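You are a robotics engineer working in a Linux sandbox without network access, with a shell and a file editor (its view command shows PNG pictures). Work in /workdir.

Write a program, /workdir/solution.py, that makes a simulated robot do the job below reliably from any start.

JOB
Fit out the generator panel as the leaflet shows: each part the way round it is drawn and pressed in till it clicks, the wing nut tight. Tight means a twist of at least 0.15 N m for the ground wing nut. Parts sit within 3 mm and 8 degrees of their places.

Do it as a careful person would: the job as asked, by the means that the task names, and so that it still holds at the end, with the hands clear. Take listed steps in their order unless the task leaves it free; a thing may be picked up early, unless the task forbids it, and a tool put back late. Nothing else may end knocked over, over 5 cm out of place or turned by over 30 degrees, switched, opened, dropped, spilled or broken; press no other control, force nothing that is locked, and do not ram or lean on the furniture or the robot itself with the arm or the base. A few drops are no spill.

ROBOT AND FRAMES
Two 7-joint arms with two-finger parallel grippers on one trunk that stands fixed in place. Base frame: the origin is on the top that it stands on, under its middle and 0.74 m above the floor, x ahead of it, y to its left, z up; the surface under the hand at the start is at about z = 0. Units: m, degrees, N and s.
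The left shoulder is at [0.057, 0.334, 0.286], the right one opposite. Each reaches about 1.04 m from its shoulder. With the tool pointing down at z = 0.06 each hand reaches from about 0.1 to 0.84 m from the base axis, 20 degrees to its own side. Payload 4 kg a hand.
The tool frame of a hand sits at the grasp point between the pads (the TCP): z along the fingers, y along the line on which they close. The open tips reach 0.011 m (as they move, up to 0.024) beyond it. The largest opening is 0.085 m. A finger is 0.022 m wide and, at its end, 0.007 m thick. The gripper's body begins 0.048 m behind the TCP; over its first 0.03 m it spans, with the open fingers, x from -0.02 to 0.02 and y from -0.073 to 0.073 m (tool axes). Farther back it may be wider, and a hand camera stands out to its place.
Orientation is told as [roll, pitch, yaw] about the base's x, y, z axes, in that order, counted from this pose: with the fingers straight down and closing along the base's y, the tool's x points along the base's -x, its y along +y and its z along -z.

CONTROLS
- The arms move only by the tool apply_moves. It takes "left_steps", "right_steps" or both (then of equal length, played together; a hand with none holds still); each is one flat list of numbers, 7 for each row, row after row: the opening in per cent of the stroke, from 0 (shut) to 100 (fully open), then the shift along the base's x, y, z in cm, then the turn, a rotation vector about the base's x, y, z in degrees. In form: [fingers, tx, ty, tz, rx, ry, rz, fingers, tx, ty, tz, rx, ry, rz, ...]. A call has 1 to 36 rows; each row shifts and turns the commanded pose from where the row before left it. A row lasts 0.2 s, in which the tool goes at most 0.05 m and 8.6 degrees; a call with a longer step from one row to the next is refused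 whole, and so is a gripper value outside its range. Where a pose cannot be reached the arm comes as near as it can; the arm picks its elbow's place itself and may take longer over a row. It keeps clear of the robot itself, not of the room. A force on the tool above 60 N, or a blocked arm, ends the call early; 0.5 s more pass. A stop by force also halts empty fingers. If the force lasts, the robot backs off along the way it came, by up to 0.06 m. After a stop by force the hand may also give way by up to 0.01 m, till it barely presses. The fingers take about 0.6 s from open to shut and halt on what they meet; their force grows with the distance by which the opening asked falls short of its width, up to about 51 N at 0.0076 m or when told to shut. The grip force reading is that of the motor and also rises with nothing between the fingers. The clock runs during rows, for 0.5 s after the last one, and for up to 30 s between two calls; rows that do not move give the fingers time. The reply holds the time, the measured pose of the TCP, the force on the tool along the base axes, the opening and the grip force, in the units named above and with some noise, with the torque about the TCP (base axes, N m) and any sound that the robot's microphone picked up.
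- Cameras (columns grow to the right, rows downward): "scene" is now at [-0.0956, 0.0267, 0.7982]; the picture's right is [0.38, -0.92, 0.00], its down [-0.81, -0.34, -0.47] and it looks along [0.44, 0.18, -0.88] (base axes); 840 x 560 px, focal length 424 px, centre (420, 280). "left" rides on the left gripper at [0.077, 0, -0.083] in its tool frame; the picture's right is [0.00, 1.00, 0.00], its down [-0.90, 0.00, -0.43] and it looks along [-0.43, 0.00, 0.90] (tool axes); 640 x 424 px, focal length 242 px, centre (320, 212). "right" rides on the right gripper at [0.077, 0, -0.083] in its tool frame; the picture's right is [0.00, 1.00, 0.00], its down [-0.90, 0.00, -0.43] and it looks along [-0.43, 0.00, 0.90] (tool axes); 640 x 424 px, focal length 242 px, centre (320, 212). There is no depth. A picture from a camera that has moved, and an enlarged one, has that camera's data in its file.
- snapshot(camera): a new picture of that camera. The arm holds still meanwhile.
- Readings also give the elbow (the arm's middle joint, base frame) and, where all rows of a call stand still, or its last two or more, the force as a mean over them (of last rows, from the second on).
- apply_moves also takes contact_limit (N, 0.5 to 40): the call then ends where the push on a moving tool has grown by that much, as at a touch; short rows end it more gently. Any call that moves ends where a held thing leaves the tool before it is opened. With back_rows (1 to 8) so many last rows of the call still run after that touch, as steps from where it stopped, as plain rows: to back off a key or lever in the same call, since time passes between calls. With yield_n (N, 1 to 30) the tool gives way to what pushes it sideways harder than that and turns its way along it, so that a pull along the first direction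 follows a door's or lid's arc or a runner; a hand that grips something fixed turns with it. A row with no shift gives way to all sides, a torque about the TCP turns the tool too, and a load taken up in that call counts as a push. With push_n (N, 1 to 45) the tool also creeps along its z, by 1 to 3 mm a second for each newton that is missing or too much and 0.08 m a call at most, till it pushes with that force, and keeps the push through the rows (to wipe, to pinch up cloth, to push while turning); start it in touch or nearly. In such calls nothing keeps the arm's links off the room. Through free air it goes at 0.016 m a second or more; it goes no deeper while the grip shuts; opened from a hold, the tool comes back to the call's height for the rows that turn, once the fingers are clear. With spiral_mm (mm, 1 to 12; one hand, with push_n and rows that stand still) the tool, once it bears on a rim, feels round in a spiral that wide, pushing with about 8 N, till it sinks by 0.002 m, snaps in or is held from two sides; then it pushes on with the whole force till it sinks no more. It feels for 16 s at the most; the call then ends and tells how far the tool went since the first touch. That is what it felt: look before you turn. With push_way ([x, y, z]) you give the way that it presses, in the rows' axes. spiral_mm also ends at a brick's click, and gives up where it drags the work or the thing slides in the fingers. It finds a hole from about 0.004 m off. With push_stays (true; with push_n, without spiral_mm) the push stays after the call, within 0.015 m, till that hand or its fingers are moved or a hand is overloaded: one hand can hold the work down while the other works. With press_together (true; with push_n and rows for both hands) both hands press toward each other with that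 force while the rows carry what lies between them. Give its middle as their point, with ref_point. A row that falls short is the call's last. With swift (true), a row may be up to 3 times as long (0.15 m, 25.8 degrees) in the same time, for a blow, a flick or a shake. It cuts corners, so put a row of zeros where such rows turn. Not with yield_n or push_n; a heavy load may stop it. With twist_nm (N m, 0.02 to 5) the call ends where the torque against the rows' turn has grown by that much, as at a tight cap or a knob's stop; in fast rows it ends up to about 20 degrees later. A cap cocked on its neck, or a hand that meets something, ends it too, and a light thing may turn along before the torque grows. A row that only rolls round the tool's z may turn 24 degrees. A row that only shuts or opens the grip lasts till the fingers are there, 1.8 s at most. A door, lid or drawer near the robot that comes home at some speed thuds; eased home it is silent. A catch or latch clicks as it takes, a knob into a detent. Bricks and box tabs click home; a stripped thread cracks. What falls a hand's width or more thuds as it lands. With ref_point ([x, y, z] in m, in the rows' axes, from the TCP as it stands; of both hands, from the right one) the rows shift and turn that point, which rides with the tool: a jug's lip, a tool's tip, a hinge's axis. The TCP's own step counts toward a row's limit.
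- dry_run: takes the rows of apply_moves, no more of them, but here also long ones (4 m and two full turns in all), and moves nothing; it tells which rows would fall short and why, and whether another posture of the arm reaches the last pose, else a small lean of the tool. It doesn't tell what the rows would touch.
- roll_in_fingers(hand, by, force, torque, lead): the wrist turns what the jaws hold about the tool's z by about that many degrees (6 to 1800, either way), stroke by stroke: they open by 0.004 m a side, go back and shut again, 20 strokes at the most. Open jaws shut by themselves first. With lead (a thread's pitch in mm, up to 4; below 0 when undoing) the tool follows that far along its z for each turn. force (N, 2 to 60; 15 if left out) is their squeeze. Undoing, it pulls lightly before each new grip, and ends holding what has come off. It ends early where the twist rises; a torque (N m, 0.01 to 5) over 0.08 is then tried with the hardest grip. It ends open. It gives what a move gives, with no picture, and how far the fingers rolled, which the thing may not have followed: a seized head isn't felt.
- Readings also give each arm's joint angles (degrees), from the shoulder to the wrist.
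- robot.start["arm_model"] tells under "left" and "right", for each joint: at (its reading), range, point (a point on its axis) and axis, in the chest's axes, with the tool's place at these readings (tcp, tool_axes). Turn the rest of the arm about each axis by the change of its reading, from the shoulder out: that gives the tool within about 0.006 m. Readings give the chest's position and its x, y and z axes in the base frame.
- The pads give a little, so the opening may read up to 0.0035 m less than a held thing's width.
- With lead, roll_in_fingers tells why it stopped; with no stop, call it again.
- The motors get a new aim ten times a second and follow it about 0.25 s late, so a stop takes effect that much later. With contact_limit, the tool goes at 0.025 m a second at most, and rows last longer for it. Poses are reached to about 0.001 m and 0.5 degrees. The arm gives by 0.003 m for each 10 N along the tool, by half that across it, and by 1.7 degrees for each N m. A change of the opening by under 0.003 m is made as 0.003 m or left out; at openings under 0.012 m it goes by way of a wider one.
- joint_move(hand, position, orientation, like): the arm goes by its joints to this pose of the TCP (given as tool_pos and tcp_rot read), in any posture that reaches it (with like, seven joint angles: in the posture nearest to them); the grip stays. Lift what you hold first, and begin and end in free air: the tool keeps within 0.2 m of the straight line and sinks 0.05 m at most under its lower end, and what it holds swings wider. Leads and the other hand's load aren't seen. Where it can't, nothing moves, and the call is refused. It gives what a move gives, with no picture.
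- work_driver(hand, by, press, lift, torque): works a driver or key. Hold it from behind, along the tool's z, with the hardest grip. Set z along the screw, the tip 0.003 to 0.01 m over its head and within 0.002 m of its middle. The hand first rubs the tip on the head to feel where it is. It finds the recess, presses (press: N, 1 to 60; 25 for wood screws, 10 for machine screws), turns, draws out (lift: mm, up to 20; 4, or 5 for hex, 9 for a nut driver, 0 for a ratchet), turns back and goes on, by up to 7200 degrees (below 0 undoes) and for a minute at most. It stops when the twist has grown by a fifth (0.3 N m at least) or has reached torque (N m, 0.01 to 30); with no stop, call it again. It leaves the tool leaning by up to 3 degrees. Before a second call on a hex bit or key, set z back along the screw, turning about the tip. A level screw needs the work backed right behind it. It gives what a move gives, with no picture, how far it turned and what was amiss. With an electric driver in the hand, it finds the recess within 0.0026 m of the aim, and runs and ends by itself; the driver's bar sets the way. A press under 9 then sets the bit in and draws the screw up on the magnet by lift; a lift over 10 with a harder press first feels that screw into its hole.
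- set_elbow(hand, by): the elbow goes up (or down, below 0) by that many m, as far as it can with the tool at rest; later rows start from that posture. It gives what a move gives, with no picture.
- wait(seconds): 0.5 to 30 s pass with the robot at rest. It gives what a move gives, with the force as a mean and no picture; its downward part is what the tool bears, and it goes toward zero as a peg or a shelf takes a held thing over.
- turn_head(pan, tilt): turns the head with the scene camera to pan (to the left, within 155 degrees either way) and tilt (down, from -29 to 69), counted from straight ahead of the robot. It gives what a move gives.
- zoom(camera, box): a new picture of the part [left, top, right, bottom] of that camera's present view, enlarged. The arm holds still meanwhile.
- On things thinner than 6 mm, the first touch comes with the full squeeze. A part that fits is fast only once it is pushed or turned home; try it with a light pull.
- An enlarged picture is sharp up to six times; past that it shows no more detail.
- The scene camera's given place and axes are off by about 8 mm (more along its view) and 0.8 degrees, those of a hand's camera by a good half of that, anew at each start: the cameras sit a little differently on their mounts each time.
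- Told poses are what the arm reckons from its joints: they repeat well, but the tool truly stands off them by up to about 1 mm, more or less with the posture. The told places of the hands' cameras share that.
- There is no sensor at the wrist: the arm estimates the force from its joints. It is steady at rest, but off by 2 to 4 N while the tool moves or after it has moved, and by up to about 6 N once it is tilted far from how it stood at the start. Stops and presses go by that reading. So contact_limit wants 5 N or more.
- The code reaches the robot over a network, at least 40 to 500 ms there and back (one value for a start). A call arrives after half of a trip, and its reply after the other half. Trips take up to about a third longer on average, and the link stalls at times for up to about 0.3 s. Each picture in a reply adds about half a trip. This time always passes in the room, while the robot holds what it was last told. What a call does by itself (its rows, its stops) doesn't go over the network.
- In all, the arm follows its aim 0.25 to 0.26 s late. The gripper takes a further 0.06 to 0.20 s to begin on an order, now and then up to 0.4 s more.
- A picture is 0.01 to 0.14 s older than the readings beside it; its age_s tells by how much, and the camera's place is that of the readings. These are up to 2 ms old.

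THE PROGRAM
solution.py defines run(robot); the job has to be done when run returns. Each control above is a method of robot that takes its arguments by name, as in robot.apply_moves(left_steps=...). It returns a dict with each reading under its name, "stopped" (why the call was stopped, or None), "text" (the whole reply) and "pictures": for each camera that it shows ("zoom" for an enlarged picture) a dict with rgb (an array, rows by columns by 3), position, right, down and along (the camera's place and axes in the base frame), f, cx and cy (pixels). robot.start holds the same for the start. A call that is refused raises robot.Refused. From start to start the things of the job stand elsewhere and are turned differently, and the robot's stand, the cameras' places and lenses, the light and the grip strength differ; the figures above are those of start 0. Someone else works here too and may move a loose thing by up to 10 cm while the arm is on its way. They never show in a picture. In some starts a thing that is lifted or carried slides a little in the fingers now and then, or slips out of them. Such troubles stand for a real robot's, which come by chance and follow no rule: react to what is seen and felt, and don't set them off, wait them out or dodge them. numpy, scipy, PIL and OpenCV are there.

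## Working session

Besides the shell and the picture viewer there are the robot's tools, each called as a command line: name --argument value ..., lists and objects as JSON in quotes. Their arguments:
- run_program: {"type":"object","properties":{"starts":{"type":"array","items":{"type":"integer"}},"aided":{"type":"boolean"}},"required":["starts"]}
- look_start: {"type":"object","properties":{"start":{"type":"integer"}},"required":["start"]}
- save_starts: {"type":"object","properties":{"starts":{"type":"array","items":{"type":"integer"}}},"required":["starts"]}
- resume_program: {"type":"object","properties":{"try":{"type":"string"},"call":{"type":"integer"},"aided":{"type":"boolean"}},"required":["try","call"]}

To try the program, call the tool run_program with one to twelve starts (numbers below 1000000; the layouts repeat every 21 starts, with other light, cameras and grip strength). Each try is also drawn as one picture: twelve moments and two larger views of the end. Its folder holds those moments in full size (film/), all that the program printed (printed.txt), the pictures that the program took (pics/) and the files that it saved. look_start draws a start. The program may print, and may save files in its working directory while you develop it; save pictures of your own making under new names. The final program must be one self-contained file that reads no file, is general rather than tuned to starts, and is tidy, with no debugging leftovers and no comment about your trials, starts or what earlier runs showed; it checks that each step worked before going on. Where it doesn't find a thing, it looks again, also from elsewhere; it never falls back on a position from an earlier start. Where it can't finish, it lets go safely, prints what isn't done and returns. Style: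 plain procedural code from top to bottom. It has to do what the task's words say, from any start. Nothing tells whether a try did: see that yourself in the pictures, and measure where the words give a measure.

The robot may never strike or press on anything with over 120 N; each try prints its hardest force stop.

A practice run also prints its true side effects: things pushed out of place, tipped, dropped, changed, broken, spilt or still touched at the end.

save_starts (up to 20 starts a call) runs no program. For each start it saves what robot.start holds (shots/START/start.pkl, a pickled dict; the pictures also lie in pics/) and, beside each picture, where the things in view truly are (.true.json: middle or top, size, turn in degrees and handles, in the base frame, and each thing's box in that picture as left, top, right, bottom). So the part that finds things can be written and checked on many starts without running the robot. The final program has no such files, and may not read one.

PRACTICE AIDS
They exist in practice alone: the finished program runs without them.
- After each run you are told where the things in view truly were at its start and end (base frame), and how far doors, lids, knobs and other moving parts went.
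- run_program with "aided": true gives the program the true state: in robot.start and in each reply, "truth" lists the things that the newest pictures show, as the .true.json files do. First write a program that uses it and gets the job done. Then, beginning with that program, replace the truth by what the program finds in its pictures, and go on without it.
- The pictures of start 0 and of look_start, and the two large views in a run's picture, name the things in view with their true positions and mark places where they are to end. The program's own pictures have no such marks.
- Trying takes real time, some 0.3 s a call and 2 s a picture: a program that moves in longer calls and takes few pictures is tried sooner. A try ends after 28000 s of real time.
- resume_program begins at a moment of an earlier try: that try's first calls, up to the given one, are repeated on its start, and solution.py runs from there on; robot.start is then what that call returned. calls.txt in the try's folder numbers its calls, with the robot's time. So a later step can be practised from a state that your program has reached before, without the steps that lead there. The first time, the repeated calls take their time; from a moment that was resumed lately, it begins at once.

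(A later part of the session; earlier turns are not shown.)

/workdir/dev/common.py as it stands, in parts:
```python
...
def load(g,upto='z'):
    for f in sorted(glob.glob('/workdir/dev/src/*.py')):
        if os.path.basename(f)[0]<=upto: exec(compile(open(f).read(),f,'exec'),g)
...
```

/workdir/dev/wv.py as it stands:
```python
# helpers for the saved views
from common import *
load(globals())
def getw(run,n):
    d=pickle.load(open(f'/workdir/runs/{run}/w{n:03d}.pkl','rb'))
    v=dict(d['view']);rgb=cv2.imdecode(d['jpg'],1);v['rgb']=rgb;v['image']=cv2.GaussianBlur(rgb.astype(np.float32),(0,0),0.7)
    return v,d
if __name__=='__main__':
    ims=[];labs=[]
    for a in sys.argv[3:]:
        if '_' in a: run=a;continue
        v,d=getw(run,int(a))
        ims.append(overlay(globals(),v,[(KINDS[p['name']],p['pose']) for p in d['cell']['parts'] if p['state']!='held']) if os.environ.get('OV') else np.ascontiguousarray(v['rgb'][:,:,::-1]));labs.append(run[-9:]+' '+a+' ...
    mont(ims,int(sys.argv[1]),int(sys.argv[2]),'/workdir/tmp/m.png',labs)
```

```bash
cd /workdir; cat dev/src/f_plan.py dev/src/h_grasp.py
```

```text
def limb(first, last, radius):
    """A placed piece round the line between two points."""
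    pose = frame(Rotation.align_vectors([last - first], [Z])[0].as_matrix(), first)
    return placed(wrapping(np.outer([0, length(last - first)], Z)), pose, radius)


def column(arm, margin):
    return limb(arm["shoulder"] * [1, 1, 0], arm["shoulder"], 48 * MM + margin)


def arm_pieces(arm, joints, margin):
    """Placed pieces round an arm's links and the body of its hand."""
    (tool,), (places,), _ = forward(arm, np.array([joints]))
    return [limb(arm["shoulder"], places[3], 56 * MM + margin), limb(places[3], places[5], 52 * MM + margin),
            limb(places[5], carry(tool, [0, 0, -0.11]), 48 * MM + margin)]


def hand_piece(tool, margin):
    return placed(wrapping(np.array([[x * side, y, z] for side in (-0.65, 1) for x, z in ((20, 25), (105, -100), (85, -175))
                                     for y in (-75, 75)]) * MM), tool, margin)


def furniture(cell, margin):
    """What stands on the table besides the parts and the arms."""
    return [placed(LEAFLET, cell["leaflet"], 4 * margin), *[placed(piece, cell["panel"], margin) for piece in FIXTURE],
            *[placed(piece, margin=3 * margin) for piece in MAST]]


def part_pieces(cell, margin, without=None):
    return [placed(KINDS[part["name"]]["hull"], part["pose"], margin) for part in cell["parts"]
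            if part is not without and part["state"] != "held"]


def barriers_for(cell, hand, without=None, headroom=0.0):
    """All that an arm has to keep off while the other one is parked; its own column comes first.

    The table's back corners count as taken, as other things are kept there, and so does the room
    behind the head's mast, round which no arm is to reach."""
    other, table, wall = other_hand(hand), levelled(cell["panel"], 0), cell["wall"] / MM
    room = [(oblong(4000, 4000), -200, headroom / MM), (oblong(4000, 1000, 0, wall + 500), 0, 2000),
            *[(oblong(600, 240, x, wall - 120), 0, 215) for x in (-810, 810)]]
    parked = cell["parked"].get(other, joints_of(cell, other))
    return [column(cell["arms"][hand], 3 * MM), column(cell["arms"][other], 3 * MM),
            *[placed(solid("any", layer(outline, low), layer(outline, high)), table) for outline, low, high in room],
            *arm_pieces(cell["arms"][other], parked, 15 * MM),
            hand_piece(forward(cell["arms"][other], np.array([parked]))[0][0], 15 * MM),
            placed(solid("any", *[layer(oblong(700, 20, -450), z) for z in (0, 1000)])),
            *furniture(cell, cell["doubt"]), *part_pieces(cell, 1 * MM, without)]


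def gaps_to(barriers, balls):
    """The least gap between each barrier and each row of balls; 4 cm stands for anything more."""
    flat = balls.reshape(-1, 4)
    gaps = np.full((len(barriers), len(flat)), 0.04, np.float32)
    middles, radii = np.float32(flat[:, :3]), np.float32(flat[:, 3])
    squares = (middles ** 2).sum(1)
    for gap, barrier in zip(gaps, barriers):
        middle, planes = np.float32(barrier["middle"]), np.float32(barrier["planes"])
        near = squares - 2 * middles @ middle + middle @ middle < (barrier["radius"] + radii + 0.04) ** 2
        gap[near] = np.minimum((planes[:, :3] @ middles[near].T + planes[:, 3:]).max(0) - radii[near], 0.04)
    return gaps.reshape(len(barriers), *balls.shape[:-1]).min(-1)


def way_costs(cell, hand, way, balls, barriers):
    """How awkward it is to take the tool along each of several ways, and the best joints to begin each with.

    way is a list of stations, each an array with one tool pose for each way.  The cost is infinite
    where the arm can't follow or where something would be touched."""
    arm = cell["arms"][hand]
    costs, starts = np.full(len(way[0]), np.inf), np.zeros((len(way[0]), 7))
    joints, elbows, spare = (np.array(values) for values in zip(*[postures(arm, tools) for tools in way]))
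    spare = np.where(np.abs(np.diff(joints, axis=0)).max((0, 3), initial=0) < 55, spare.min(0), -1)
    left = np.flatnonzero(spare.max(1) > 0)
    if len(left):
        gaps = np.min([gaps_to(barriers, carry_balls(tools[left], balls)) for tools in way], axis=0)
        costs[left] = np.where(gaps.min(0) > 0, 1.5 * np.exp(-np.maximum(gaps, 0) / (6 * MM)).sum(0), np.inf)
    which, posture = np.nonzero((spare > 0) & np.isfinite(costs)[:, None])
    if len(which):
        wrists = [tools[which, :3, 3] - WRIST_TO_TOOL * tools[which, :3, 2] for tools in way]
        links = [link_balls(arm["shoulder"], elbows[end, which, posture], wrists[end]) for end in (0, -1)]
        gaps = gaps_to(barriers[1:], np.hstack(links)).min(0)
        each = np.full(spare.shape, np.inf)
        each[which, posture] = np.where(gaps > 0, 3 * np.exp(-spare[which, posture] / 10) + 4 * (1 - gaps / 0.04) ** 2, np.inf)
        each += np.tile(SWIVELS ** 2, 2) + (joints[0, ..., 6] / 150) ** 2 + np.abs(joints[0, ..., 4]) / 120
        each += sum(8 * np.exp(-(length(joints[0] - failed) / 30) ** 2) for failed in cell["failed"][hand])
        costs, starts = costs + each.min(1), joints[0, np.arange(len(each)), each.argmin(1)]
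    else:
        costs[:] = np.inf
    return costs, starts


def from_above(tools, rise):
    """The stations of a straight way down to these tool poses."""
    return [shift(0, 0, share * rise) @ tools for share in (1, 0.6, 0.3, 0)]


def arm_gaps(arm, joints, balls, barriers):
    """The least gap between each barrier and the hand or the links, for rows of joint angles."""
    tools, places, _ = forward(arm, joints)
    return np.minimum(gaps_to(barriers, carry_balls(tools, balls)),
                      gaps_to([barriers[1], *barriers[1:]], link_balls(arm["shoulder"], places[:, 3], places[:, 5])))


def swing_is_clear(arm, first, last, balls, barriers):
    """Whether the arm can go by its joints between two postures, with more room the farther it is from both."""
    joints = np.linspace(first, last, int(np.abs(last - first).max() / 2.5) + 3)
    track = forward(arm, joints)[0][:, :3, 3]
    if length(track - np.linspace(track[0], track[-1], len(track))).max() > 0.16 \
            or track[:, 2].min() < track[[0, -1], 2].min() - 0.035:
        return False
    gaps = arm_gaps(arm, joints, balls, barriers)
    needed = np.minimum(*[gaps[:, [end]] - 4 * MM + 0.1 * length(track - track[end]) for end in (0, -1)])
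    return (gaps > np.minimum(needed, 0.02)).all()


def folded(arm, bearings):
    """Postures with the hand drawn up high, close to the shoulder."""
    return np.array([[bearing, 0, 0, 80, 0, 100, 0] for bearing in bearings], float) * arm["signs"]


def road_map(arm, start, goal, known, balls, barriers, seed):
    """Free postures round the way between two others, which come first, and the effort of each likely leg."""
    random = np.random.default_rng(seed)
    shares = np.clip(random.uniform(-0.2, 1.2, (300, 1)), 0, 1)
    stops = start + shares * (goal - start) + random.uniform(0, 1, (300, 1)) * random.normal(
        [0, -20, 0, 0, 0, 0, 0], [30, 15, 15, 20, 15, 20, 25], (300, 7))
    raised = [exact_joints(arm, shift(0, 0, rise) @ forward(arm, end[None])[0][0], end)
              for end in (start, goal) for rise in (0.06, 0.13, 0.22)]
    stops = np.vstack([raised, folded(arm, range(-160, 161, 40)), stops])
    stops = np.clip(stops, arm["limits"][:, 0] + [6, 6, 6, 15, 6, 6, 6], arm["limits"][:, 1] - 6)
    free = (arm_gaps(arm, stops, balls, barriers).min(0) > 0.025) & (np.abs(stops[:, 5]) > 8)
    stops = np.vstack([start, goal, *known, stops[free][:70]])
    halfway = ((stops[:, None] + stops) / 2).reshape(-1, 7)
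    places = forward(arm, stops)[0][:, :3, 3]
    likely = length(forward(arm, halfway)[0][:, :3, 3] - ((places[:, None] + places) / 2).reshape(-1, 3)) < 0.16
    likely[likely] = arm_gaps(arm, halfway[likely], balls, barriers).min(0) > -5 * MM
    effort = length((stops[:, None] - stops) * [1, 1, 1, 1, 0.6, 0.6, 0.4]) + 30
    return stops, np.where(likely.reshape(effort.shape), effort, np.inf)


def find_route(cell, hand, goal, balls, barriers, attempt):
    """Postures by which the arm gets to the goal's joints, or None.  Each attempt goes another way."""
    arm, start = cell["arms"][hand], joints_of(cell, hand)
    if attempt == 0 and swing_is_clear(arm, start, goal, balls, barriers):
        return goal[None]
    stops, effort = road_map(arm, start, goal, cell["trail"][hand][-8:] if attempt % 2 else [], balls, barriers, attempt)
    effort[0, 1] = np.inf
    checked = set()
    for _ in range(600):
        before = shortest_path(effort, method="D", indices=0, return_predecessors=True)[1]
        route = [1]
        while route[0] > 0:
            route.insert(0, before[route[0]])
        if route[0] < 0:
            break
        for leg in zip(route, route[1:]):
            if leg not in checked and not swing_is_clear(arm, *stops[list(leg)], balls, barriers):
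                effort[leg] = effort[leg[::-1]] = np.inf
                break
            checked.add(leg)
        else:
            return stops[route[1:]]
    return None


# ---------------------------------------------------------------- moving

def ask(cell, control, **arguments):
    """Call one of the robot's controls and keep its readings and what it heard."""
    reply = getattr(cell["robot"], control)(**arguments)
    cell["readings"].update(reply)
    cell["heard"] += str(reply.get("heard") or "")
    return reply


def other_hand(hand):
    return HANDS[hand == HANDS[0]]


def joints_of(cell, hand):
    return np.array(cell["readings"][f"{hand}_joint angles"])


def gap_of(cell, hand):
    return cell["readings"][f"{hand}_finger_gap"]


def tool_of(cell, hand):
    rotation = Rotation.from_euler("xyz", cell["readings"][f"{hand}_tcp_rot"], degrees=True)
    return frame(rotation.as_matrix() @ POINTING_DOWN, cell["readings"][f"{hand}_tool_pos"])


def play(cell, hand, rows, **options):
    """Run rows of shifts (m) and turns (degrees) with the hand's opening as last set."""
    opening = np.clip(100 * cell["openings"][hand] / WIDEST, 0, 100)
    steps = [float(value) for row in rows for value in (opening, *np.multiply(row, [100, 100, 100, 1, 1, 1]))]
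    return ask(cell, "apply_moves", **{f"{hand}_steps": steps}, **options)


def still(count):
    return np.zeros((count, 6))


def set_fingers(cell, hand, gap):
    cell["openings"][hand] = gap
    play(cell, hand, still(1))


def glide(cell, hand, target, pace=20 * MM, **options):
    """Take the tool straight to a pose, at so much a row.  Tells whether nothing stopped it."""
    tool = tool_of(cell, hand)
    way = np.r_[target[:3, 3] - tool[:3, 3], rotation_between(tool, target)]
    count = int(np.clip(np.ceil(max(length(way[:3]) / pace, length(way[3:]) / 5)), 1, 36))
    return not play(cell, hand, [way / count] * count, **options)["stopped"]


def lift(cell, hand, height):
    return glide(cell, hand, shift(0, 0, height) @ tool_of(cell, hand))


def loaded_hand(cell, hand):
    """The balls of the hand as it is now, with what it holds."""
    balls = hand_balls(gap_of(cell, hand))
    for part in cell["parts"]:
        if part["state"] == "held" and part["hand"] == hand:
            shape = KINDS[part["name"]]
            corners = shape["middle"] + shape["half"] * np.array(list(itertools.product((-1, 0, 1), repeat=3)))
            balls = np.vstack([balls, np.c_[carry(part["in_hand"], corners), np.zeros(27)]])
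    return balls


def swing(cell, hand, goal):
    """Take the arm by its joints, well above the table, to the goal.  Tells whether it got there."""
    barriers = barriers_for(cell, hand, headroom=45 * MM)
    for attempt in range(4):
        route = find_route(cell, hand, goal, loaded_hand(cell, hand), barriers, attempt)
        if route is None:
            continue
        try:
            for joints, tool in zip(route, forward(cell["arms"][hand], route)[0]):
                cell["trail"][hand].append(joints_of(cell, hand))
                angles = Rotation.from_matrix(tool[:3, :3] @ POINTING_DOWN).as_euler("xyz", degrees=True)
                if ask(cell, "joint_move", hand=hand, position=tool[:3, 3].tolist(), orientation=angles.tolist(),
                       like=joints.tolist())["stopped"]:
                    return False
            return True
        except cell["robot"].Refused:
            continue
    return False


def park(cell, hand):
    """Fold an arm up, away from the work, unless it is so already."""
    arm = cell["arms"][hand]
    if hand in cell["parked"]:
        places = forward(arm, np.array([cell["parked"][hand], joints_of(cell, hand)]))[1]
        if length(places[0] - places[1]).max() < 0.05 or swing(cell, hand, cell["parked"][hand]):
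            return True
    joints = folded(arm, range(-160, 161, 10))
    tools = forward(arm, joints)[0]
    apart = np.minimum(length(tools[:, :2, 3] - cell["panel"][:2, 3]), 0.62) + np.minimum(
        length(tools[:, :2, 3] - cell["arms"][other_hand(hand)]["shoulder"][:2]), 0.8)
    room = arm_gaps(arm, joints, hand_balls(WIDEST), barriers_for(cell, hand)).min(0)
    stretch = np.cumsum(room < 0.025)
    handy = stretch == stretch[np.where(room < 0.025, np.inf, length(tools[:, :3, 3] - cell["panel"][:3, 3])).argmin()]
    worth = apart - np.abs(joints[:, 0] - joints_of(cell, hand)[0]) / 1500 + 30 * room + handy
    for choice in joints[np.argsort(-worth)[:12:3]]:
        if swing(cell, hand, choice):
            cell["parked"][hand] = choice
            return True
    return False


def travel(cell, hand, tool, joints):
    """Park the other arm, then take this one's tool to a pose in about the given posture."""
    if park(cell, other_hand(hand)) and swing(cell, hand, exact_joints(cell["arms"][hand], tool, joints)):
        return True
    cell["failed"][hand].append(joints)
    return False


# ---------------------------------------------------------------- choosing how to take a part
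# A part gets to its seat by one errand or several.  Each errand ends at a stage: a set of poses in
# which the part may be left, with what it would cost to go on from each.

HOVER = 70 * MM
SLACK = 9 * MM
STEEPEST = 62
PAD_HALF_WIDTH = 11 * MM
STROKE_TURNS = (50, 100, 150, 200)
NO_PLAN = dict(cost=np.inf)


def floor_under(pose, name):
    """The level plane on which a part rests in this pose, in the part's own frame."""
    return pose[2] - [0, 0, 0, carry(pose, KINDS[name]["corners"])[:, 2].min()]


def grasps_for(name, floors, steepest):
    """Ways to hold a part by its flange with the fingertips clear of two planes, one at each end of the errand.

    Yields, for each width across the pads, the tool's poses in the part's frame and their costs."""
    shape = KINDS[name]
    groups = [(shape["width"][1], (0, 180)), (shape["width"][0], (90, 270))]
    if name == NUT:
        groups = groups[:1]
    elif len(shape["pieces"][0]["corners"]) > 32:
        groups = [(shape["width"][0], range(0, 360, 30))]
    centre = np.array([0, 0, shape["height"] / 2, 1])
    clearance = (2.5 if name == NUT else 1.5) * MM
    for width, bearings in groups:
        grasps, costs = [], []
        for bearing, pitch in itertools.product(bearings, range(-180, 180, 12)):
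            axes = (turn(Z, bearing) @ frame(POINTING_DOWN) @ turn(Y, pitch))[:3, :3]
            sideways, closing, downward = (np.array(floors)[:, :3] @ axes).T
            leans = np.degrees(np.arccos(np.clip(-downward, -1, 1)))
            if (leans > steepest).any() or np.abs(closing).max() > 0.25:
                continue
            asides = np.array([0, -2.5, 2.5, -5, 5])[:, None] * MM
            room = floors @ centre + asides * sideways - clearance - np.abs(sideways) * PAD_HALF_WIDTH
            depths = np.minimum(((room - np.abs(closing) * (width / 2 + 7 * MM)) / -downward).min(1), 6 * MM)
            best = (np.minimum(depths, 3 * MM) - 0.2 * np.abs(asides[:, 0])).argmax()
            if depths[best] > -1.7 * MM:
                grasps.append(frame(axes, centre[:3] + axes @ [asides[best, 0], 0, depths[best] - tip_reach(width)]))
                costs.append(leans @ [0.02, 0.06] + 300 * max(3 * MM - depths[best], 0))
        if grasps:
            yield width, np.array(grasps), np.array(costs)


def seat_stage(cell, step):
    """All the poses in which the step's part sits as the leaflet draws it."""
    name, seat = step
    count = 12 if name == NUT else KINDS[name]["alike"] or 12
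    goals = [cell["panel"] @ shift(*np.multiply(seat, MM)) @ turn(Z, 360 * k / count) for k in range(count)]
    steepest, turns = (1, STROKE_TURNS) if name == NUT else (25, ())
    return dict(goals=np.array(goals), onward=np.zeros(count), floor=[0, 0, 1, 0], steepest=steepest, turns=turns, last=True)


def table_stage(spots, name, rest):
    """The poses in which a part may rest, this side up, on these spots of the table."""
    goals = np.array([shift(*spot) @ turn(Z, yaw) @ rest for spot in spots for yaw in range(0, 360, 30)])
    return dict(goals=goals, onward=np.zeros(len(goals)), floor=floor_under(rest, name), steepest=STEEPEST, turns=(), last=False)


def grasp_costs(cell, hand, part, poses, width, grasps, turns=()):
    """The costs and first joints of coming down on the part in each pose with each grasp, and then turning it."""
    tools = (poses[:, None] @ grasps).reshape(-1, 4, 4)
    way = from_above(tools, HOVER) + [tools @ turn(Z, angle) for angle in turns]
    costs, joints = way_costs(cell, hand, way, hand_balls(width + SLACK), barriers_for(cell, hand, part))
    return costs.reshape(len(poses), -1), joints.reshape(len(poses), -1, 7)


def errands_of(cell, hand, part, starts, stage):
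    """For each pose that a part may start from, the easiest way for a hand to take it to a stage."""
    plans = [NO_PLAN] * len(starts)
    floors = [floor_under(starts[0], part["name"]), stage["floor"]]
    for width, grasps, costs in grasps_for(part["name"], floors, [STEEPEST, stage["steepest"]]):
        taking, joints = grasp_costs(cell, hand, part, starts, width, grasps)
        costs = costs + taking + length(joints - joints_of(cell, hand)) / 120
        able = np.isfinite(costs).any(0)
        if able.any():
            placing = grasp_costs(cell, hand, part, stage["goals"], width, grasps[able], stage["turns"])[0]
            costs[:, able] += (placing + stage["onward"][:, None]).min(0)
        for k, best in enumerate(costs.argmin(1)):
            if costs[k, best] < plans[k]["cost"]:
                plans[k] = dict(cost=costs[k, best], hand=hand, part=part, width=width, grasp=grasps[best],
                                joints=joints[k, best], stage=stage)
    return plans


def easiest(plans):
    return min(plans, key=lambda plan: plan["cost"], default=NO_PLAN)


def errands(cell, part, starts, stages):
    """For each pose that a part may start from, the easiest errand by either hand to any of the stages."""
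    options = [errands_of(cell, hand, part, starts, stage) for hand in HANDS for stage in stages]
    return [easiest(plans) for plans in zip(*options)]


def reach_costs(cell, hand, points, leans):
    """How awkward it is for a hand to come down on each of these points, turned as suits it best."""
    rotations = np.array([turn(Z, yaw) @ frame(POINTING_DOWN) @ turn(Y, lean) for yaw in range(0, 360, 90) for lean in leans])
    tools = np.array([shift(*point) @ rotations @ shift(0, 0, -0.03) for point in points]).reshape(-1, 4, 4)
    costs = way_costs(cell, hand, from_above(tools, HOVER)[::3], hand_balls(0.05), barriers_for(cell, hand))[0]
    return costs.reshape(len(points), -1).min(1)


def standing_things(cell, without=None):
    return [*furniture(cell, 1 * MM), *part_pieces(cell, 0, without), *[column(arm, 0) for arm in cell["arms"].values()]]


def free_spots(cell, hands, part, step):
    """A few clear places on the table that these hands reach, and from which the step's seat is handy."""
    spots = level_grid(cell["panel"][:3, 3], 0.6, 0.04, 0).reshape(-1, 3)
    spots = spots[on_work_top(cell, spots) & (carry(inverse(cell["panel"]), spots)[:, 1] > -0.27)]
    room = gaps_to(standing_things(cell), np.c_[spots + 0.02 * Z, np.full(len(spots), 0.04)][:, None]).min(0)
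    spots, room = spots[room > 0.02], room[room > 0.02]
    seat = carry(cell["panel"], np.multiply(step[1], MM)) + 0.02 * Z
    reach = {hand: reach_costs(cell, hand, spots + 0.02 * Z, [0]) for hand in HANDS}
    onward = np.min([reach[hand] + reach_costs(cell, hand, [seat], [0, -24, 24]) for hand in HANDS], axis=0)
    chosen = []
    for hand in hands:
        costs = reach[hand] + onward + 2 * length(spots - middle_of(part)) + 2 * length(spots - seat) - 50 * room
        for _ in range(3):
            for spot in chosen:
                costs[length(spots - spot) < 0.09] = np.inf
            chosen.append(spots[costs.argmin()])
    return chosen


def plan_push(cell, part, stages):
    """The easiest way to push a part that can't be gripped where it lies to where it can."""
    corners, middle = carry(part["pose"], KINDS[part["name"]]["corners"]), middle_of(part)
    pushes = np.vstack([layer(circle(2 * distance, corners=12), 0) for distance in (0.035, 0.08)])
    swept = corners + np.linspace(0, 1, 5)[:, None, None, None] * pushes[:, None]
    room = gaps_to(standing_things(cell, part), np.concatenate([swept, 0 * swept[..., :1]], -1))
    clear = (room >= np.minimum(room[:, :1], 2 * MM)).all((0, 1)) & on_work_top(cell, middle + pushes)
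    onward = errands(cell, part, np.array([shift(*push) @ part["pose"] for push in pushes]), stages)
    body, plans = [placed(KINDS[part["name"]]["hull"], part["pose"], 2 * MM)], []
    for push, after in zip(pushes[clear], np.array(onward)[clear]):
        behind = middle - unit(push) * (((middle - corners) @ unit(push)).max() + 22 * MM)
        heading = np.degrees(np.arctan2(push[1], push[0]))
        tools = np.array([shift(*behind[:2], 3 * MM + 16 * MM * np.sin(np.radians(lean)))
                          @ turn(turn(Z, bearing)[:3, 0], lean) @ turn(Z, heading + yaw) @ frame(POINTING_DOWN)
                          @ shift(0, 0, -tip_reach(SLACK))
                          for lean in (0, 15, 30, 45) for bearing in range(0, 360, 45) for yaw in (90, 180, 270)])
        way = from_above(tools, HOVER)
        beside = np.min([gaps_to(body, carry_balls(station, hand_balls(SLACK)))[0] for station in way], axis=0) > 0
        way += [shift(*share * push) @ tools for share in (0.4, 0.8, 1.2)]
        for hand in HANDS:
            costs, joints = way_costs(cell, hand, way, hand_balls(SLACK), barriers_for(cell, hand, part))
            costs += np.where(beside, after["cost"] + 6 + lean_of(-tools[:, :3, 2]) / 15, np.inf)
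            costs += length(joints - joints_of(cell, hand)) / 120
            best = costs.argmin()
            plans.append(dict(cost=costs[best], hand=hand, part=part, width=0, grasp=inverse(part["pose"]) @ tools[best],
                              joints=joints[best], push=push))
    return easiest(plans)


def plan_by_stages(cell, part, step):
    """The easiest errand that takes a part to a better place or pose for the step."""
    stages, spots = [seat_stage(cell, step)], free_spots(cell, HANDS, part, step)
    for rest in KINDS[part["name"]]["rests"][:-1]:
        stage = table_stage(spots, part["name"], rest)
        onward = np.array([plan["cost"] + 6 for plan in errands(cell, part, stage["goals"], stages)])
        stages.append(dict(stage, onward=onward))
        plan, = errands(cell, part, part["pose"][None], stages[-1:])
        if np.isfinite(plan["cost"]):
            return plan
    return plan_push(cell, part, stages)


def plan_step(cell, step):
    """The easiest errand that furthers a step, or None: a part straight to its seat if that goes well.

    A round part whose turn matters has to stand before it is fitted, as its turn doesn't show otherwise."""
    parts = loose_parts(cell, step[0])
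    best = easiest([errands(cell, part, part["pose"][None], [seat_stage(cell, step)])[0] for part in parts
                    if step[0] != "round outlet" or lean_of(part["pose"][:3, 2]) < 10])
    if best["cost"] > 16:
        best = easiest([best, *[plan_by_stages(cell, part, step) for part in parts]])
    return best if np.isfinite(best["cost"]) else None
```

```bash
cd /workdir; cat dev/sub.py; cat dev/t_col.py; ls runs | tail -14; grep -v "swing\|route" runs/016_start9/printed.txt | cut -c1-210 | sed -n '/STEP (.ground wing/,/STEP (.hour/p'
```

```text
def sub(p,*pairs):
    p='/workdir/dev/'+p;s=open(p).read()
    for a,b in zip(pairs[::2],pairs[1::2]):
        assert s.count(a)==1,(p,a,s.count(a))
        s=s.replace(a,b)
    open(p,'w').write(s)
def swap(p,first,after,new):
    p='/workdir/dev/'+p;s=open(p).read()
    a=s.index(first);b=s.index(after,a+1) if after else len(s)
    open(p,'w').write(s[:a]+new+s[b:])
# colour features of the true part in every examine view
from wv import *
import re
def cellof(d,v):
    c=d['cell'];c['wide']={k:dict(w,image=np.zeros(w['image'].shape[:2]+(3,),np.float32)) for k,w in c['wide'].items()};return c
def truepose(t):
    sh=KINDS[t['name']]
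    for rest in sh['rests']:
        if abs(lean_of(rest[:3,2])-t['tilt'])>8 or (t['tilt']>5 and abs(rest[2,0])<0.5): continue
        T=turn(Z,t['yaw']-np.degrees(np.arctan2(rest[1,0],rest[0,0])))@rest
        T[:2,3]+=np.array(t['centre'][:2])-carry(T,sh['middle'])[:2]
        return T
def examines(run):
    seen=set()
    for l in open(glob.glob(f'/workdir/runs/{run}/log.txt')[0] if os.path.exists(f'/workdir/runs/{run}/log.txt') else f'/workdir/runs/{run}/printed.txt'):
        m=re.search(r'recognise w(\d+) (\[.*?\]) (None)?',l)
        if not m: continue
        n=int(m[1]);v,d=getw(run,n);place=d['points'].mean(0)
        key=(d['camera'],tuple((v['told'][:3,3]*50).round()),tuple((place[:2]*40).round()))
        if key in seen: continue
        seen.add(key)
        tr=[t for t in d['cell']['readings'].get('truth') or [] if t['name'] in KINDS and t['centre'][2]<0.03]
        t=min(tr,key=lambda t:length(np.array(t['centre'])-place),default=None)
        if t is not None and length((np.array(t['centre'])-place)[:2])>0.04: t=None
        yield n,v,d,place,t,bool(m[3])
def feats(shape,pose,view,screens):
    chosen = outline_points(shape, pose, view, screens)
    pixels, across = edge_profiles(shape, pose, view, chosen, 1)[:2]
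    inward = 1.2 * MM / pixel_size(view, pose[:3, 3])
    inside = sample(view["image"], (pixels - inward * across)[None])[0] + 8
    ground = view["image"][::4, ::4].reshape(-1, 3) + 8
    greyest = np.ptp(ground, axis=1) / ground.max(1) < 0.25
    grey = np.median(ground[greyest], axis=0) if greyest.mean() > 0.1 else np.full(3, ground.mean())
    out=[]
    for index, piece in enumerate(shape["pieces"]):
        own = shape["owner"][chosen] == index
        if shape["span"][chosen][own].sum() < 25 * MM: continue
        out.append((index,piece['colour'],np.percentile(inside[own] / grey, 70 if piece["colour"] == "pale" else 50, axis=0)))
    return out
if __name__=='__main__':
    rows=[]
    for run in sys.argv[2:]:
        for n,v,d,place,t,none in examines(run):
            if t is None: continue
            cell=cellof(d,v);T=truepose(t)
            if T is None: continue
            cell['parts']=[p for p in cell['parts'] if length((middle_of(p)-t['centre'])[:2])>0.02]
            S=screens_for(cell,d['camera'],MM);sh=KINDS[t['name']]
            T,met=settle(sh,T,v,S,3)
            if met==0: continue
            rows.append(dict(run=run,n=n,cam=d['camera'],name=t['name'],met=met,share=shown_share(sh,T,v,S),ok=colours_agree(sh,T,v,S),none=none,f=feats(sh,T,v,S),off=length((np.array(t['centre'])-place)[:2])))
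    pickle.dump(rows,open(sys.argv[1],'wb'))
014_start1
015_start1
016_start12
016_start15
016_start16
016_start19
016_start2
016_start20
016_start3
016_start4
016_start5
016_start6
016_start8
016_start9
[ 219.1] === STEP ('ground wing nut', (153.8, 36, 12)) call 91
[ 219.1] plan right cost 17.2 direct False pitch 24
[ 222.7] recognise w044 [98. 48.  8.] ground wing nut at [99.2 48.3  8.4] yaw 94.0 lean 0 | true ground wing nut d [ 0.2  0.3 -0.6] yaw -86.0 tilt 0
[ 222.7] plan right cost 16.6 direct False pitch 24
[ 230.7] pick_up True F [-0.5 -1.   0. ] gap 16.8 width 16.9
[ 235.3] in hand w045 True [0.4 0.7 1.1] [-0.2  0.1 -0.4] ground wing nut at [ 80.4 165.7  79.1] yaw 29.7 lean 0 | true ground wing nut d [0.4 0.7 0.1] yaw -150.0 tilt 1
[ 242.2] set_down True ground wing nut at [ 80.3 164.6   9.4] yaw 30.3 lean 0 | true ground wing nut d [1.3 0.6 0.4] yaw -150.0 tilt 0
[ 242.2] plan right cost 3.7 direct True pitch 0
[ 246.0] recognise w047 [ 80. 165.   9.] ground wing nut at [ 80.4 164.2   8.3] yaw 30.4 lean 0 | true ground wing nut d [ 1.4  0.2 -0.7] yaw -150.0 tilt 0
[ 246.0] plan right cost 3.5 direct True pitch 0
[ 253.9] pick_up True F [-2.1 -1.2  0.2] gap 16.8 width 16.9
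[ 260.8] in hand w048 True [-0.  -0.6  0.2] [ 0.  -0.8  0. ] ground wing nut at [247.  -31.2 132.6] yaw 119.9 lean 1 | true ground wing nut d [ 0.   0.8 -0.4] yaw -60.0 tilt 0
[ 260.8] aim [ 0.7 -0.2 -0.1] [ 0. -0. -0.]
[ 265.6]    press 8 {} z 89.7 [245.2 -30.6] F [-5.  -2.6  7.3] gap 16.8 
[ 274.5]    ! apply_moves stopped in row 7 (right hand): it sank and bears again, or is held from two sides; the commanded pose is now the measured one None
[ 274.5]    press 8 {'spiral_mm': 3} z 86.3 [244.8 -30.2] F [-1.9 -1.   0.4] gap 16.8 
[ 275.3] set_in True [0.6 0.9 5.8] [0.7 0.5 0.4]
[ 364.3]    ! apply_moves stopped in row 24 (right hand): the torque grew by the amount asked; the commanded pose is now the measured one None
[ 369.8]    twist -0.086
[ 376.3]    twist -0.122
[ 382.8]    twist 0.032
[ 389.2]    twist -0.122
[ 395.8]    twist 0.104
[ 402.2]    twist 0.210
[ 402.2] tighten True
[ 404.6] sits_right w049 True ground wing nut at [246.5 -30.6  62.4] yaw -73.9 lean 0 | true ground wing nut d [ 1.5  0.4 -2.6] yaw 129.0 tilt 0
[ 404.6] STEP DONE ground wing nut
[ 404.6] === STEP ('hour meter', (-20, 36, 0)) call 197
```

```bash
cd /workdir; grep -v "swing\|route" runs/016_start8/printed.txt | cut -c1-230 | sed -n '/STEP (.accessory/,$p'; echo ------; grep -v "swing\|route" runs/016_start6/printed.txt | cut -c1-200 | sed -n '/STEP (.ground collar/,$p' | head -40
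```

```text
[1141.2] === STEP ('accessory port', (148, -36, 0)) call 722
[1141.2] plan left cost 3.8 direct True pitch 0
[1162.8] recognise w090 [ 241. -300.   17.] accessory port at [ 241.3 -301.2   16.6] yaw 0.0 lean 0 | true accessory port d [ 1.3 -1.2 -0.4] yaw -22.0 tilt 0
[1162.8] plan left cost 2.2 direct True pitch 0
[1170.3] pick_up True F [-1.   0.3 -0.8] gap 30.4 width 30.9
[1174.2] in hand w091 True [ 0.4 -0.7  0. ] [-0.6 -0.3 -0. ] accessory port at [260.9  50.8 106.6] yaw -0.1 lean 1 | true accessory port d [ 1.9 -1.2 -0.4] yaw -22.0 tilt 0
[1174.2] aim [ 0.4 -0.8 -0.1] [ 0. -0.  0.]
[1179.8]    press 8 {} z 67.8 [260.3  50.9] F [-1.8  1.8  8.4] gap 30.4 
[1180.6] set_in True [ 0.  -0.1  1.3] [0.2 0.1 0.4]
[1182.6]    press 20 {} z 67.3 [260.4  50.6] F [-3.   3.9 19.3] gap 30.4 
[1184.6]    press 32 {} z 66.9 [260.5  50.7] F [-4.3  5.5 32.6] gap 30.4 
[1186.6]    press 45 {} z 66.8 [260.5  50.7] F [-6.   8.7 45.3] gap 30.4 
[1190.1] sits_right w092 True accessory port at [260.4  50.7  36.4] yaw 0.0 lean 0 | true accessory port d [ 1.4 -1.3 -1.6] yaw -18.0 tilt 0
[1195.0]    ! apply_moves stopped in row 8 (left hand): the force on the tool changed by as much as was asked; the commanded pose now lies on the row's line None
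[1197.0]    press 20 {} z 79.3 [260.4  51.2] F [-2.9  3.  18.2] gap 15.1 
[1199.0]    press 32 {} z 79.1 [260.5  51.2] F [-4.5  5.6 32.9] gap 15.6 
[1201.8]    ! apply_moves None snap
[1201.8]    press 45 {} z 77.3 [260.9  51. ] F [-4.7  6.5 44.4] gap 13.7 snap
[1203.2]    ! apply_moves stopped in row 1 (left hand): the held thing left the tool; the commanded pose is now the measured one None
[1204.6] fingertips 0 snap
[1204.6] STEP DONE accessory port
[1204.6] === STEP ('dust cap', (148, -36, 11)) call 756
[1204.6] plan left cost 2.5 direct True pitch 0
[1209.1] recognise w094 [458. -93.   9.] dust cap at [458.3 -93.9   9.1] yaw -0.0 lean 0 | true dust cap d [ 2.3 -0.9  0.1] yaw 2.0 tilt 0
[1209.1] plan left cost 2.0 direct True pitch 0
[1217.2] pick_up True F [-0.3 -0.1 -1.1] gap 26.0 width 26.9
[1220.1] in hand w095 True [-1.   3.5 -3.9] [ 6.4  3.7 -0.2] dust cap at [260.5  54.7 119.8] yaw -29.9 lean 7 | true dust cap d [ 1.5  1.7 -4.2] yaw -28.0 tilt 0
[1220.1] aim [ 0. -0.  0.] [ 0.  0. -0.]
[1224.7]    press 8 {} z 85.2 [259.2  52. ] F [-2.3  1.8  8. ] gap 26.8 
[1225.4] set_in True [-0.2  0.3  2.9] [ 0.  -0.1  0.2]
[1227.4]    press 20 {} z 85.1 [259.7  51.8] F [-3.4  4.4 19.8] gap 26.8 
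[1229.4]    press 32 {} z 81.8 [260.   54.2] F [-3.8 11.  31.7] gap 26.8 
[1231.4]    press 45 {} z 77.9 [260.   53.6] F [-6.  11.7 45.2] gap 26.8 
[1235.0] sits_right w096 True dust cap at [260.1  51.5  54. ] yaw -30.0 lean 0 | true dust cap d [ 1.1 -0.5 -5. ] yaw -26.0 tilt 22
[1239.6]    ! apply_moves stopped in row 8 (left hand): the force on the tool changed by as much as was asked; the commanded pose now lies on the row's line None
[1241.6]    press 20 {} z 90.7 [261.2  43.1] F [-3.6  2.  20.3] gap 11.2 
[1244.1]    ! apply_moves None snap
[1244.1]    press 32 {} z 89.4 [260.7  43.3] F [-5.6  4.2 32.2] gap 11.5 snap
[1246.3] fingertips 0 snap
[1246.3] STEP DONE dust cap
All parts are fitted.
------
[ 129.6] === STEP ('ground collar', (153.8, 36, 3)) call 44
[ 129.6] plan right cost 3.7 direct True pitch 0
[ 137.4] recognise w032 [333. -78.   5.] ground collar at [333.6 -78.2   5.2] yaw 0.0 lean 0 | true ground collar d [-1.4 -0.2  0.2] yaw 42.0 tilt 0
[ 137.4] plan right cost 3.2 direct True pitch 0
[ 147.0] pick_up True F [-0.4 -2.4 -2.2] gap 18.2 width 17.4
[ 149.2] in hand w033 True [-0.   1.6  1.6] [-0.4 -0.   0. ] ground collar at [194.2  13.4 121.4] yaw 14.6 lean 0 | true ground collar d [-0.8  0.4  2.4] yaw 57.0 tilt 0
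[ 149.2] aim [ 0.3 -2.1 -0.1] [ 0. -0.  0.]
[ 150.8]    ! apply_moves stopped in row 2 (right hand): the held thing left the tool; the commanded pose is now the measured one None
[ 154.0] set_in False [ 0.3  0.3 23.1] [-0.   0.  -0.2]
[ 159.7] recognise w036 [186. 334.  12.] engine switch at [204.9 356.2  13.4] yaw 172.1 lean 80 | true engine switch d [-0.1  1.2 -0.6] yaw 172.0 tilt 79
[ 159.7] recognise w037 [374.  26.  12.] None
[ 159.7] recognise w038 [498. 398.  12.] None
[ 159.7] recognise w039 [518. 218.  12.] None
[ 172.7] recognise w041 [210. -58.  12.] None
[ 206.2] recognise w046 [182. 338.  12.] None
[ 212.9] recognise w048 [290. -26.  12.] dust cap at [291.4 -10.7   9. ] yaw -0.0 lean 0 | true dust cap d [-0.6 -0.7 -0. ] yaw 9.0 tilt 0
[ 212.9] recognise w049 [206. -66.  12.] None
[ 248.6] recognise w054 [290. -30.  12.] dust cap at [291.5 -10.7   9. ] yaw 0.0 lean 0 | true dust cap d [-0.5 -0.7 -0. ] yaw 9.0 tilt 0
[ 253.4] recognise w056 [390.  26.  12.] hour meter at [398.9  55.4  15.7] yaw 57.4 lean 0 | true hour meter d [-2.1 -3.6 -0.3] yaw 58.0 tilt 0
[ 262.8] search False ['ground collar']
[ 262.8] plan None
[ 262.8] STEP FAILED ground collar
Not done: ground collar, ground wing nut, hour meter, volt meter, engine switch, green pilot light, orange pilot light, square outlet, square outlet, reset breaker, reset breaker, round outlet, access
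```

```bash
cd /workdir; ls runs/016_start9 | grep -v "^w0\|^w1" ; sed -n '112,200p' runs/016_start9/calls.txt | cut -c1-150
```

```text
calls.txt
film
film.png
pics
printed.txt
solution.py
112 246.5 s zoom
113 247.9 s apply_moves
114 248.9 s apply_moves
115 251.3 s apply_moves
116 252.5 s apply_moves
117 253.9 s apply_moves
118 260.8 s joint_move
119 260.9 s zoom
120 262.0 s apply_moves
121 263.6 s apply_moves
122 265.6 s apply_moves
123 266.4 s apply_moves
124 274.5 s apply_moves
125 275.3 s apply_moves
126 276.5 s apply_moves
127 277.3 s apply_moves
128 278.7 s apply_moves
129 284.1 s apply_moves
130 285.3 s apply_moves
131 288.2 s apply_moves
132 289.0 s apply_moves
133 290.2 s apply_moves
134 298.0 s apply_moves
135 299.0 s apply_moves
136 301.9 s apply_moves
137 302.8 s apply_moves
138 304.0 s apply_moves
139 309.8 s apply_moves
140 311.0 s apply_moves
141 313.9 s apply_moves
142 314.8 s apply_moves
143 316.0 s apply_moves
144 323.8 s apply_moves
145 325.0 s apply_moves
146 328.2 s apply_moves
147 329.0 s apply_moves
148 330.2 s apply_moves
149 338.0 s apply_moves
150 339.2 s apply_moves
151 342.6 s apply_moves
152 343.4 s apply_moves
153 344.6 s apply_moves
154 350.4 s apply_moves
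155 351.6 s apply_moves
156 355.1 s apply_moves
157 355.9 s apply_moves
158 357.1 s apply_moves
159 364.3 s apply_moves
160 365.4 s wait
161 366.5 s wait
162 367.6 s wait
163 368.7 s wait
164 369.8 s wait
165 370.8 s apply_moves
166 371.9 s wait
167 373.0 s wait
168 374.1 s wait
169 375.2 s wait
170 376.3 s wait
171 377.3 s apply_moves
172 378.4 s wait
173 379.5 s wait
174 380.6 s wait
175 381.7 s wait
176 382.8 s wait
177 383.8 s apply_moves
178 384.8 s wait
179 385.9 s wait
180 387.0 s wait
181 388.1 s wait
182 389.2 s wait
183 390.2 s apply_moves
184 391.4 s wait
185 392.4 s wait
186 393.6 s wait
187 394.6 s wait
188 395.8 s wait
189 396.8 s apply_moves
190 397.9 s wait
191 399.0 s wait
192 400.1 s wait
193 401.1 s wait
194 402.2 s wait
195 403.2 s apply_moves
196 404.6 s apply_moves
197 404.8 s zoom
198 413.4 s joint_move
199 413.5 s snapshot
200 413.9 s zoom
```

```bash
cd /workdir/dev; cat > t_noise.py <<'E'
import pickle,glob,numpy as np,re
np.set_printoptions(precision=3,suppress=True,linewidth=200)
for run in sorted(glob.glob('/workdir/runs/01[456]*')):
    rows=[];last=None
    for f in sorted(glob.glob(run+'/w*.pkl')):
        r=pickle.load(open(f,'rb'))['cell']['readings']
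        x=np.r_[r['left_wrist_torque'],r['right_wrist_torque']]
        if last is None or (x!=last).any(): rows.append(x)
        last=x
    rows=np.array(rows);print(run[-12:],len(rows),rows.std(0),rows.mean(0)[[2,5]])
E
python3 t_noise.py; grep -h "twist" ../runs/01[456]*/printed.txt | cut -c1-60 | tr '\n' ' ' | head -c 3000; grep -c . ../runs/016_start9/printed.txt
```

```text
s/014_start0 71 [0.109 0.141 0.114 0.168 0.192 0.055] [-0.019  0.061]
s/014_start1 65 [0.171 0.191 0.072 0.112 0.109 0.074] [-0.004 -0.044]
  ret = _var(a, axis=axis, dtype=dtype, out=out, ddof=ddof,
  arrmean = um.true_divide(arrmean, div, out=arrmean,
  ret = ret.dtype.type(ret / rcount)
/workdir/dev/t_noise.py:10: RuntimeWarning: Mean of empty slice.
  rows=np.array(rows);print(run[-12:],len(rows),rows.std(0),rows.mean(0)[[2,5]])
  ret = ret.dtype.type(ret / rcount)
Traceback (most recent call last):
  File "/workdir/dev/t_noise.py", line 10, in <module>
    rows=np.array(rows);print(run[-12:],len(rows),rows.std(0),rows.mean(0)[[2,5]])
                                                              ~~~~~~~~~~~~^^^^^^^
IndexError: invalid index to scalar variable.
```

```bash
cd /workdir/dev; sed -i "s/01\[456\]\*/016*/" t_noise.py; python3 t_noise.py 2>&1 | tail -14; for r in ../runs/016*; do echo $r $(grep -h "twist\|tighten" $r/printed.txt | sed 's/.*\] *//; s/twist //' | tr '\n' ' '); done
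```

```text
/016_start12 11 [0.104 0.046 0.038 0.115 0.171 0.113] [ 0.081 -0.025]
/016_start15 64 [0.171 0.129 0.074 0.093 0.091 0.08 ] [ 0.097 -0.257]
/016_start16 80 [0.11  0.119 0.098 0.151 0.125 0.063] [-0.118 -0.058]
/016_start19 54 [0.146 0.122 0.078 0.094 0.064 0.044] [-0.112  0.014]
s/016_start2 54 [0.151 0.12  0.056 0.159 0.141 0.069] [-0.076  0.062]
/016_start20 59 [0.101 0.121 0.055 0.083 0.113 0.07 ] [ 0.1   -0.105]
s/016_start3 59 [0.127 0.14  0.101 0.184 0.203 0.11 ] [-0.018 -0.162]
s/016_start4 72 [0.157 0.14  0.07  0.117 0.109 0.068] [-0.169 -0.071]
s/016_start5 69 [0.069 0.148 0.053 0.127 0.111 0.063] [ 0.    -0.121]
s/016_start6 28 [0.081 0.107 0.058 0.129 0.144 0.071] [-0.039  0.076]
s/016_start8 61 [0.101 0.143 0.091 0.156 0.187 0.091] [ 0.065 -0.051]
s/016_start9 42 [0.077 0.094 0.082 0.143 0.174 0.096] [-0.036  0.069]
../runs/016_start12
../runs/016_start15 -0.146 -0.178 -0.160 -0.066 -0.158 -0.100 -0.212 -0.206 -0.120 -0.136 -0.132 -0.170 -0.192 -0.172 -0.166 -0.200 -0.112 -0.168 0.006 -0.136 -0.128 -0.120 -0.248 -0.132 -0.120 -0.020 -0.060 -0.218 -0.020 -0.044 0.076 0.104 0.164 0.308 tighten True END real 1466 {'fit': 67, 'sight_plate': 3, 'find_work': 2, 'way_costs': 4, 'find_route': 7, 'ask': 3, 'swing': 7, 'look': 3, 'recognise': 131, 'forget': 0, 'search': 88, 'plan_step': 6, 'pick_up': 0, 'bring': 1, 'measure_in_hand': 1, 'aim': 1, 'press': 0, 'set_in': 0, 'sits_right': 1, 'do_step': 129, 'twist_of': 0, 'tighten': 1, 'set_down': 1}
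../runs/016_start16 0.046 0.142 0.030 0.016 0.012 0.114 0.062 0.046 -0.010 0.188 0.144 0.086 0.036 0.000 0.124 0.014 -0.010 -0.012 0.082 0.070 0.132 0.240 0.262 0.244 0.304 0.306 0.382 tighten True END real 1597 {'fit': 73, 'sight_plate': 3, 'find_work': 2, 'way_costs': 11, 'find_route': 7, 'ask': 4, 'swing': 8, 'look': 4, 'recognise': 136, 'search': 108, 'plan_step': 15, 'forget': 0, 'pick_up': 0, 'bring': 1, 'measure_in_hand': 1, 'aim': 1, 'press': 0, 'set_in': 0, 'sits_right': 1, 'do_step': 172, 'twist_of': 0, 'tighten': 0, 'set_down': 0}
../runs/016_start19 -0.096 0.040 0.070 0.056 0.184 0.188 tighten True END real 1360 {'fit': 95, 'sight_plate': 3, 'find_work': 2, 'way_costs': 2, 'find_route': 7, 'ask': 4, 'swing': 7, 'look': 4, 'recognise': 236, 'search': 178, 'plan_step': 3, 'forget': 0, 'pick_up': 0, 'bring': 0, 'measure_in_hand': 0, 'aim': 0, 'press': 0, 'set_in': 0, 'sits_right': 0, 'do_step': 252, 'twist_of': 0, 'tighten': 0}
../runs/016_start2 -0.060 0.184 0.196 0.180 0.106 0.130 0.202 0.152 0.192 0.080 0.242 0.290 0.372 tighten True END real 1354 {'fit': 64, 'sight_plate': 3, 'find_work': 2, 'way_costs': 2, 'find_route': 7, 'ask': 3, 'swing': 8, 'look': 3, 'recognise': 156, 'search': 123, 'plan_step': 3, 'forget': 0, 'pick_up': 0, 'bring': 0, 'measure_in_hand': 0, 'aim': 0, 'press': 0, 'set_in': 0, 'sits_right': 0, 'do_step': 166, 'set_down': 0, 'twist_of': 0, 'tighten': 0}
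../runs/016_start20
../runs/016_start3 0.056 0.010 -0.270 -0.236 -0.130 -0.054 -0.146 -0.262 -0.144 -0.082 0.016 -0.158 -0.124 -0.152 -0.124 -0.072 -0.132 0.020 -0.186 -0.044 -0.066 -0.126 -0.042 -0.072 -0.206 -0.046 -0.092 0.034 -0.164 -0.074 -0.072 -0.140 -0.154 -0.224 -0.270 -0.108 -0.118 0.056 0.036 0.162 0.188 tighten True END real 1285 {'fit': 44, 'sight_plate': 3, 'find_work': 2, 'way_costs': 3, 'find_route': 2, 'ask': 3, 'swing': 3, 'look': 2, 'recognise': 90, 'forget': 0, 'search': 59, 'plan_step': 4, 'pick_up': 0, 'bring': 1, 'measure_in_hand': 0, 'aim': 1, 'press': 0, 'set_in': 0, 'sits_right': 1, 'do_step': 63, 'twist_of': 0, 'tighten': 1}
../runs/016_start4 -0.100 -0.054 -0.122 -0.148 -0.292 -0.170 -0.066 -0.096 -0.092 -0.258 -0.204 -0.248 -0.324 -0.292 -0.364 -0.286 -0.262 -0.208 -0.140 -0.150 -0.168 -0.110 -0.314 -0.320 -0.256 -0.286 -0.224 -0.166 -0.192 -0.228 -0.184 -0.186 -0.144 -0.154 -0.160 -0.282 -0.310 -0.272 -0.238 -0.254 -0.258 -0.122 -0.116 -0.212 -0.224 -0.086 -0.128 -0.082 -0.044 0.002 -0.120 -0.122 -0.176 -0.146 0.032 -0.030 -0.008 -0.020 -0.116 -0.070 0.050 0.104 0.254 -0.170 -0.006 0.070 0.050 0.046 0.010 0.042 0.146 0.234 tighten True END real 1979 {'fit': 65, 'sight_plate': 3, 'find_work': 2, 'way_costs': 4, 'find_route': 12, 'ask': 4, 'swing': 13, 'look': 3, 'recognise': 120, 'search': 97, 'plan_step': 6, 'forget': 0, 'pick_up': 0, 'bring': 1, 'measure_in_hand': 1, 'aim': 1, 'press': 0, 'set_in': 0, 'sits_right': 1, 'do_step': 141, 'set_down': 0, 'twist_of': 1, 'tighten': 1}
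../runs/016_start5 -0.204 -0.056 0.114 0.124 0.032 0.106 0.184 tighten True END real 1134 {'fit': 24, 'sight_plate': 3, 'find_work': 2, 'way_costs': 24, 'find_route': 5, 'ask': 2, 'swing': 6, 'look': 2, 'recognise': 48, 'search': 46, 'plan_step': 30, 'forget': 0, 'pick_up': 0, 'bring': 3, 'measure_in_hand': 1, 'aim': 2, 'press': 0, 'set_in': 0, 'sits_right': 1, 'do_step': 61, 'set_down': 2, 'twist_of': 0, 'tighten': 0, 'push_along': 0}
../runs/016_start6
../runs/016_start8 -0.016 -0.028 0.132 0.056 -0.074 0.002 -0.006 0.046 0.060 -0.034 -0.142 -0.094 -0.064 -0.010 0.078 0.072 -0.092 -0.084 -0.090 -0.038 -0.170 -0.132 -0.088 -0.064 -0.102 -0.086 -0.094 0.108 0.126 0.064 0.194 0.062 0.068 0.064 0.058 0.116 0.138 0.102 0.168 0.148 0.074 0.106 0.184 0.062 0.006 -0.146 0.034 0.094 0.256 tighten True END real 1412 {'fit': 21, 'sight_plate': 3, 'find_work': 2, 'way_costs': 13, 'find_route': 7, 'ask': 2, 'swing': 8, 'look': 2, 'recognise': 44, 'forget': 0, 'search': 46, 'plan_step': 15, 'pick_up': 0, 'bring': 3, 'measure_in_hand': 1, 'aim': 2, 'press': 0, 'set_in': 0, 'sits_right': 1, 'do_step': 40, 'twist_of': 0, 'tighten': 1, 'set_down': 1, 'press_with_fingertips': 0}
../runs/016_start9 -0.086 -0.122 0.032 -0.122 0.104 0.210 tighten True END real 654 {'fit': 14, 'sight_plate': 3, 'find_work': 2, 'way_costs': 3, 'find_route': 2, 'ask': 1, 'swing': 3, 'look': 1, 'recognise': 40, 'search': 64, 'plan_step': 2, 'forget': 0, 'pick_up': 0, 'bring': 1, 'measure_in_hand': 0, 'aim': 0, 'press': 0, 'set_in': 0, 'sits_right': 0, 'do_step': 22, 'set_down': 1, 'twist_of': 0, 'tighten': 0}
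```

```bash
cd /workdir; cat > solution.py <<'E'
import numpy as np
def run(robot):
    r=robot.start
    def row(g,*v): return [g,*v]
    def nut(r):
        t=[t for t in r.get('truth') or [] if t['name']=='ground wing nut']
        return (t[0]['yaw'],t[0]['centre'][2]) if t else None
    def show(tag,r): print(tag,'yaw',r['right_tcp_rot'][2],'z %.4f gap %.4f ff %.1f'%(r['right_tool_pos'][2],r['right_finger_gap'],r['right_finger_force']),'T',r['right_wrist_torque'][2],'Fz',r['right_contact_force'][2],nut(r),r.get('heard') or '',str(r['stopped'] or '')[:40])
    z0=0.0829
    print(r['right_tool_pos'],r['right_tcp_rot'])
    for k in range(4):
        r=robot.apply_moves(right_steps=[55,0,0,0,0,0,0])
        r=robot.apply_moves(right_steps=[55,0,0,0.0,0,0,18]*10)
        r=robot.apply_moves(right_steps=[0,0,0,0,0,0,0]);show('shut',r)
        tight=False
        for i in range(6):
            r=robot.apply_moves(right_steps=[0,0,0,-0.0026,0,0,-7.5]*4);show('%d %d'%(k,i),r)
            a=nut(r)
            if i and a and abs((b[0]-a[0])%360)<20: tight=True;break
            b=a
        if tight: break
    for i in range(30):
        r=robot.apply_moves(right_steps=[0,0,0,0,0,0,-3]+[0]*14);show('fine %d'%i,r)
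        print('      T',[robot.wait(seconds=0.5)['right_wrist_torque'][2] for _ in range(6)])
        if r.get('heard'): break
E
```

```text
(no output)
```

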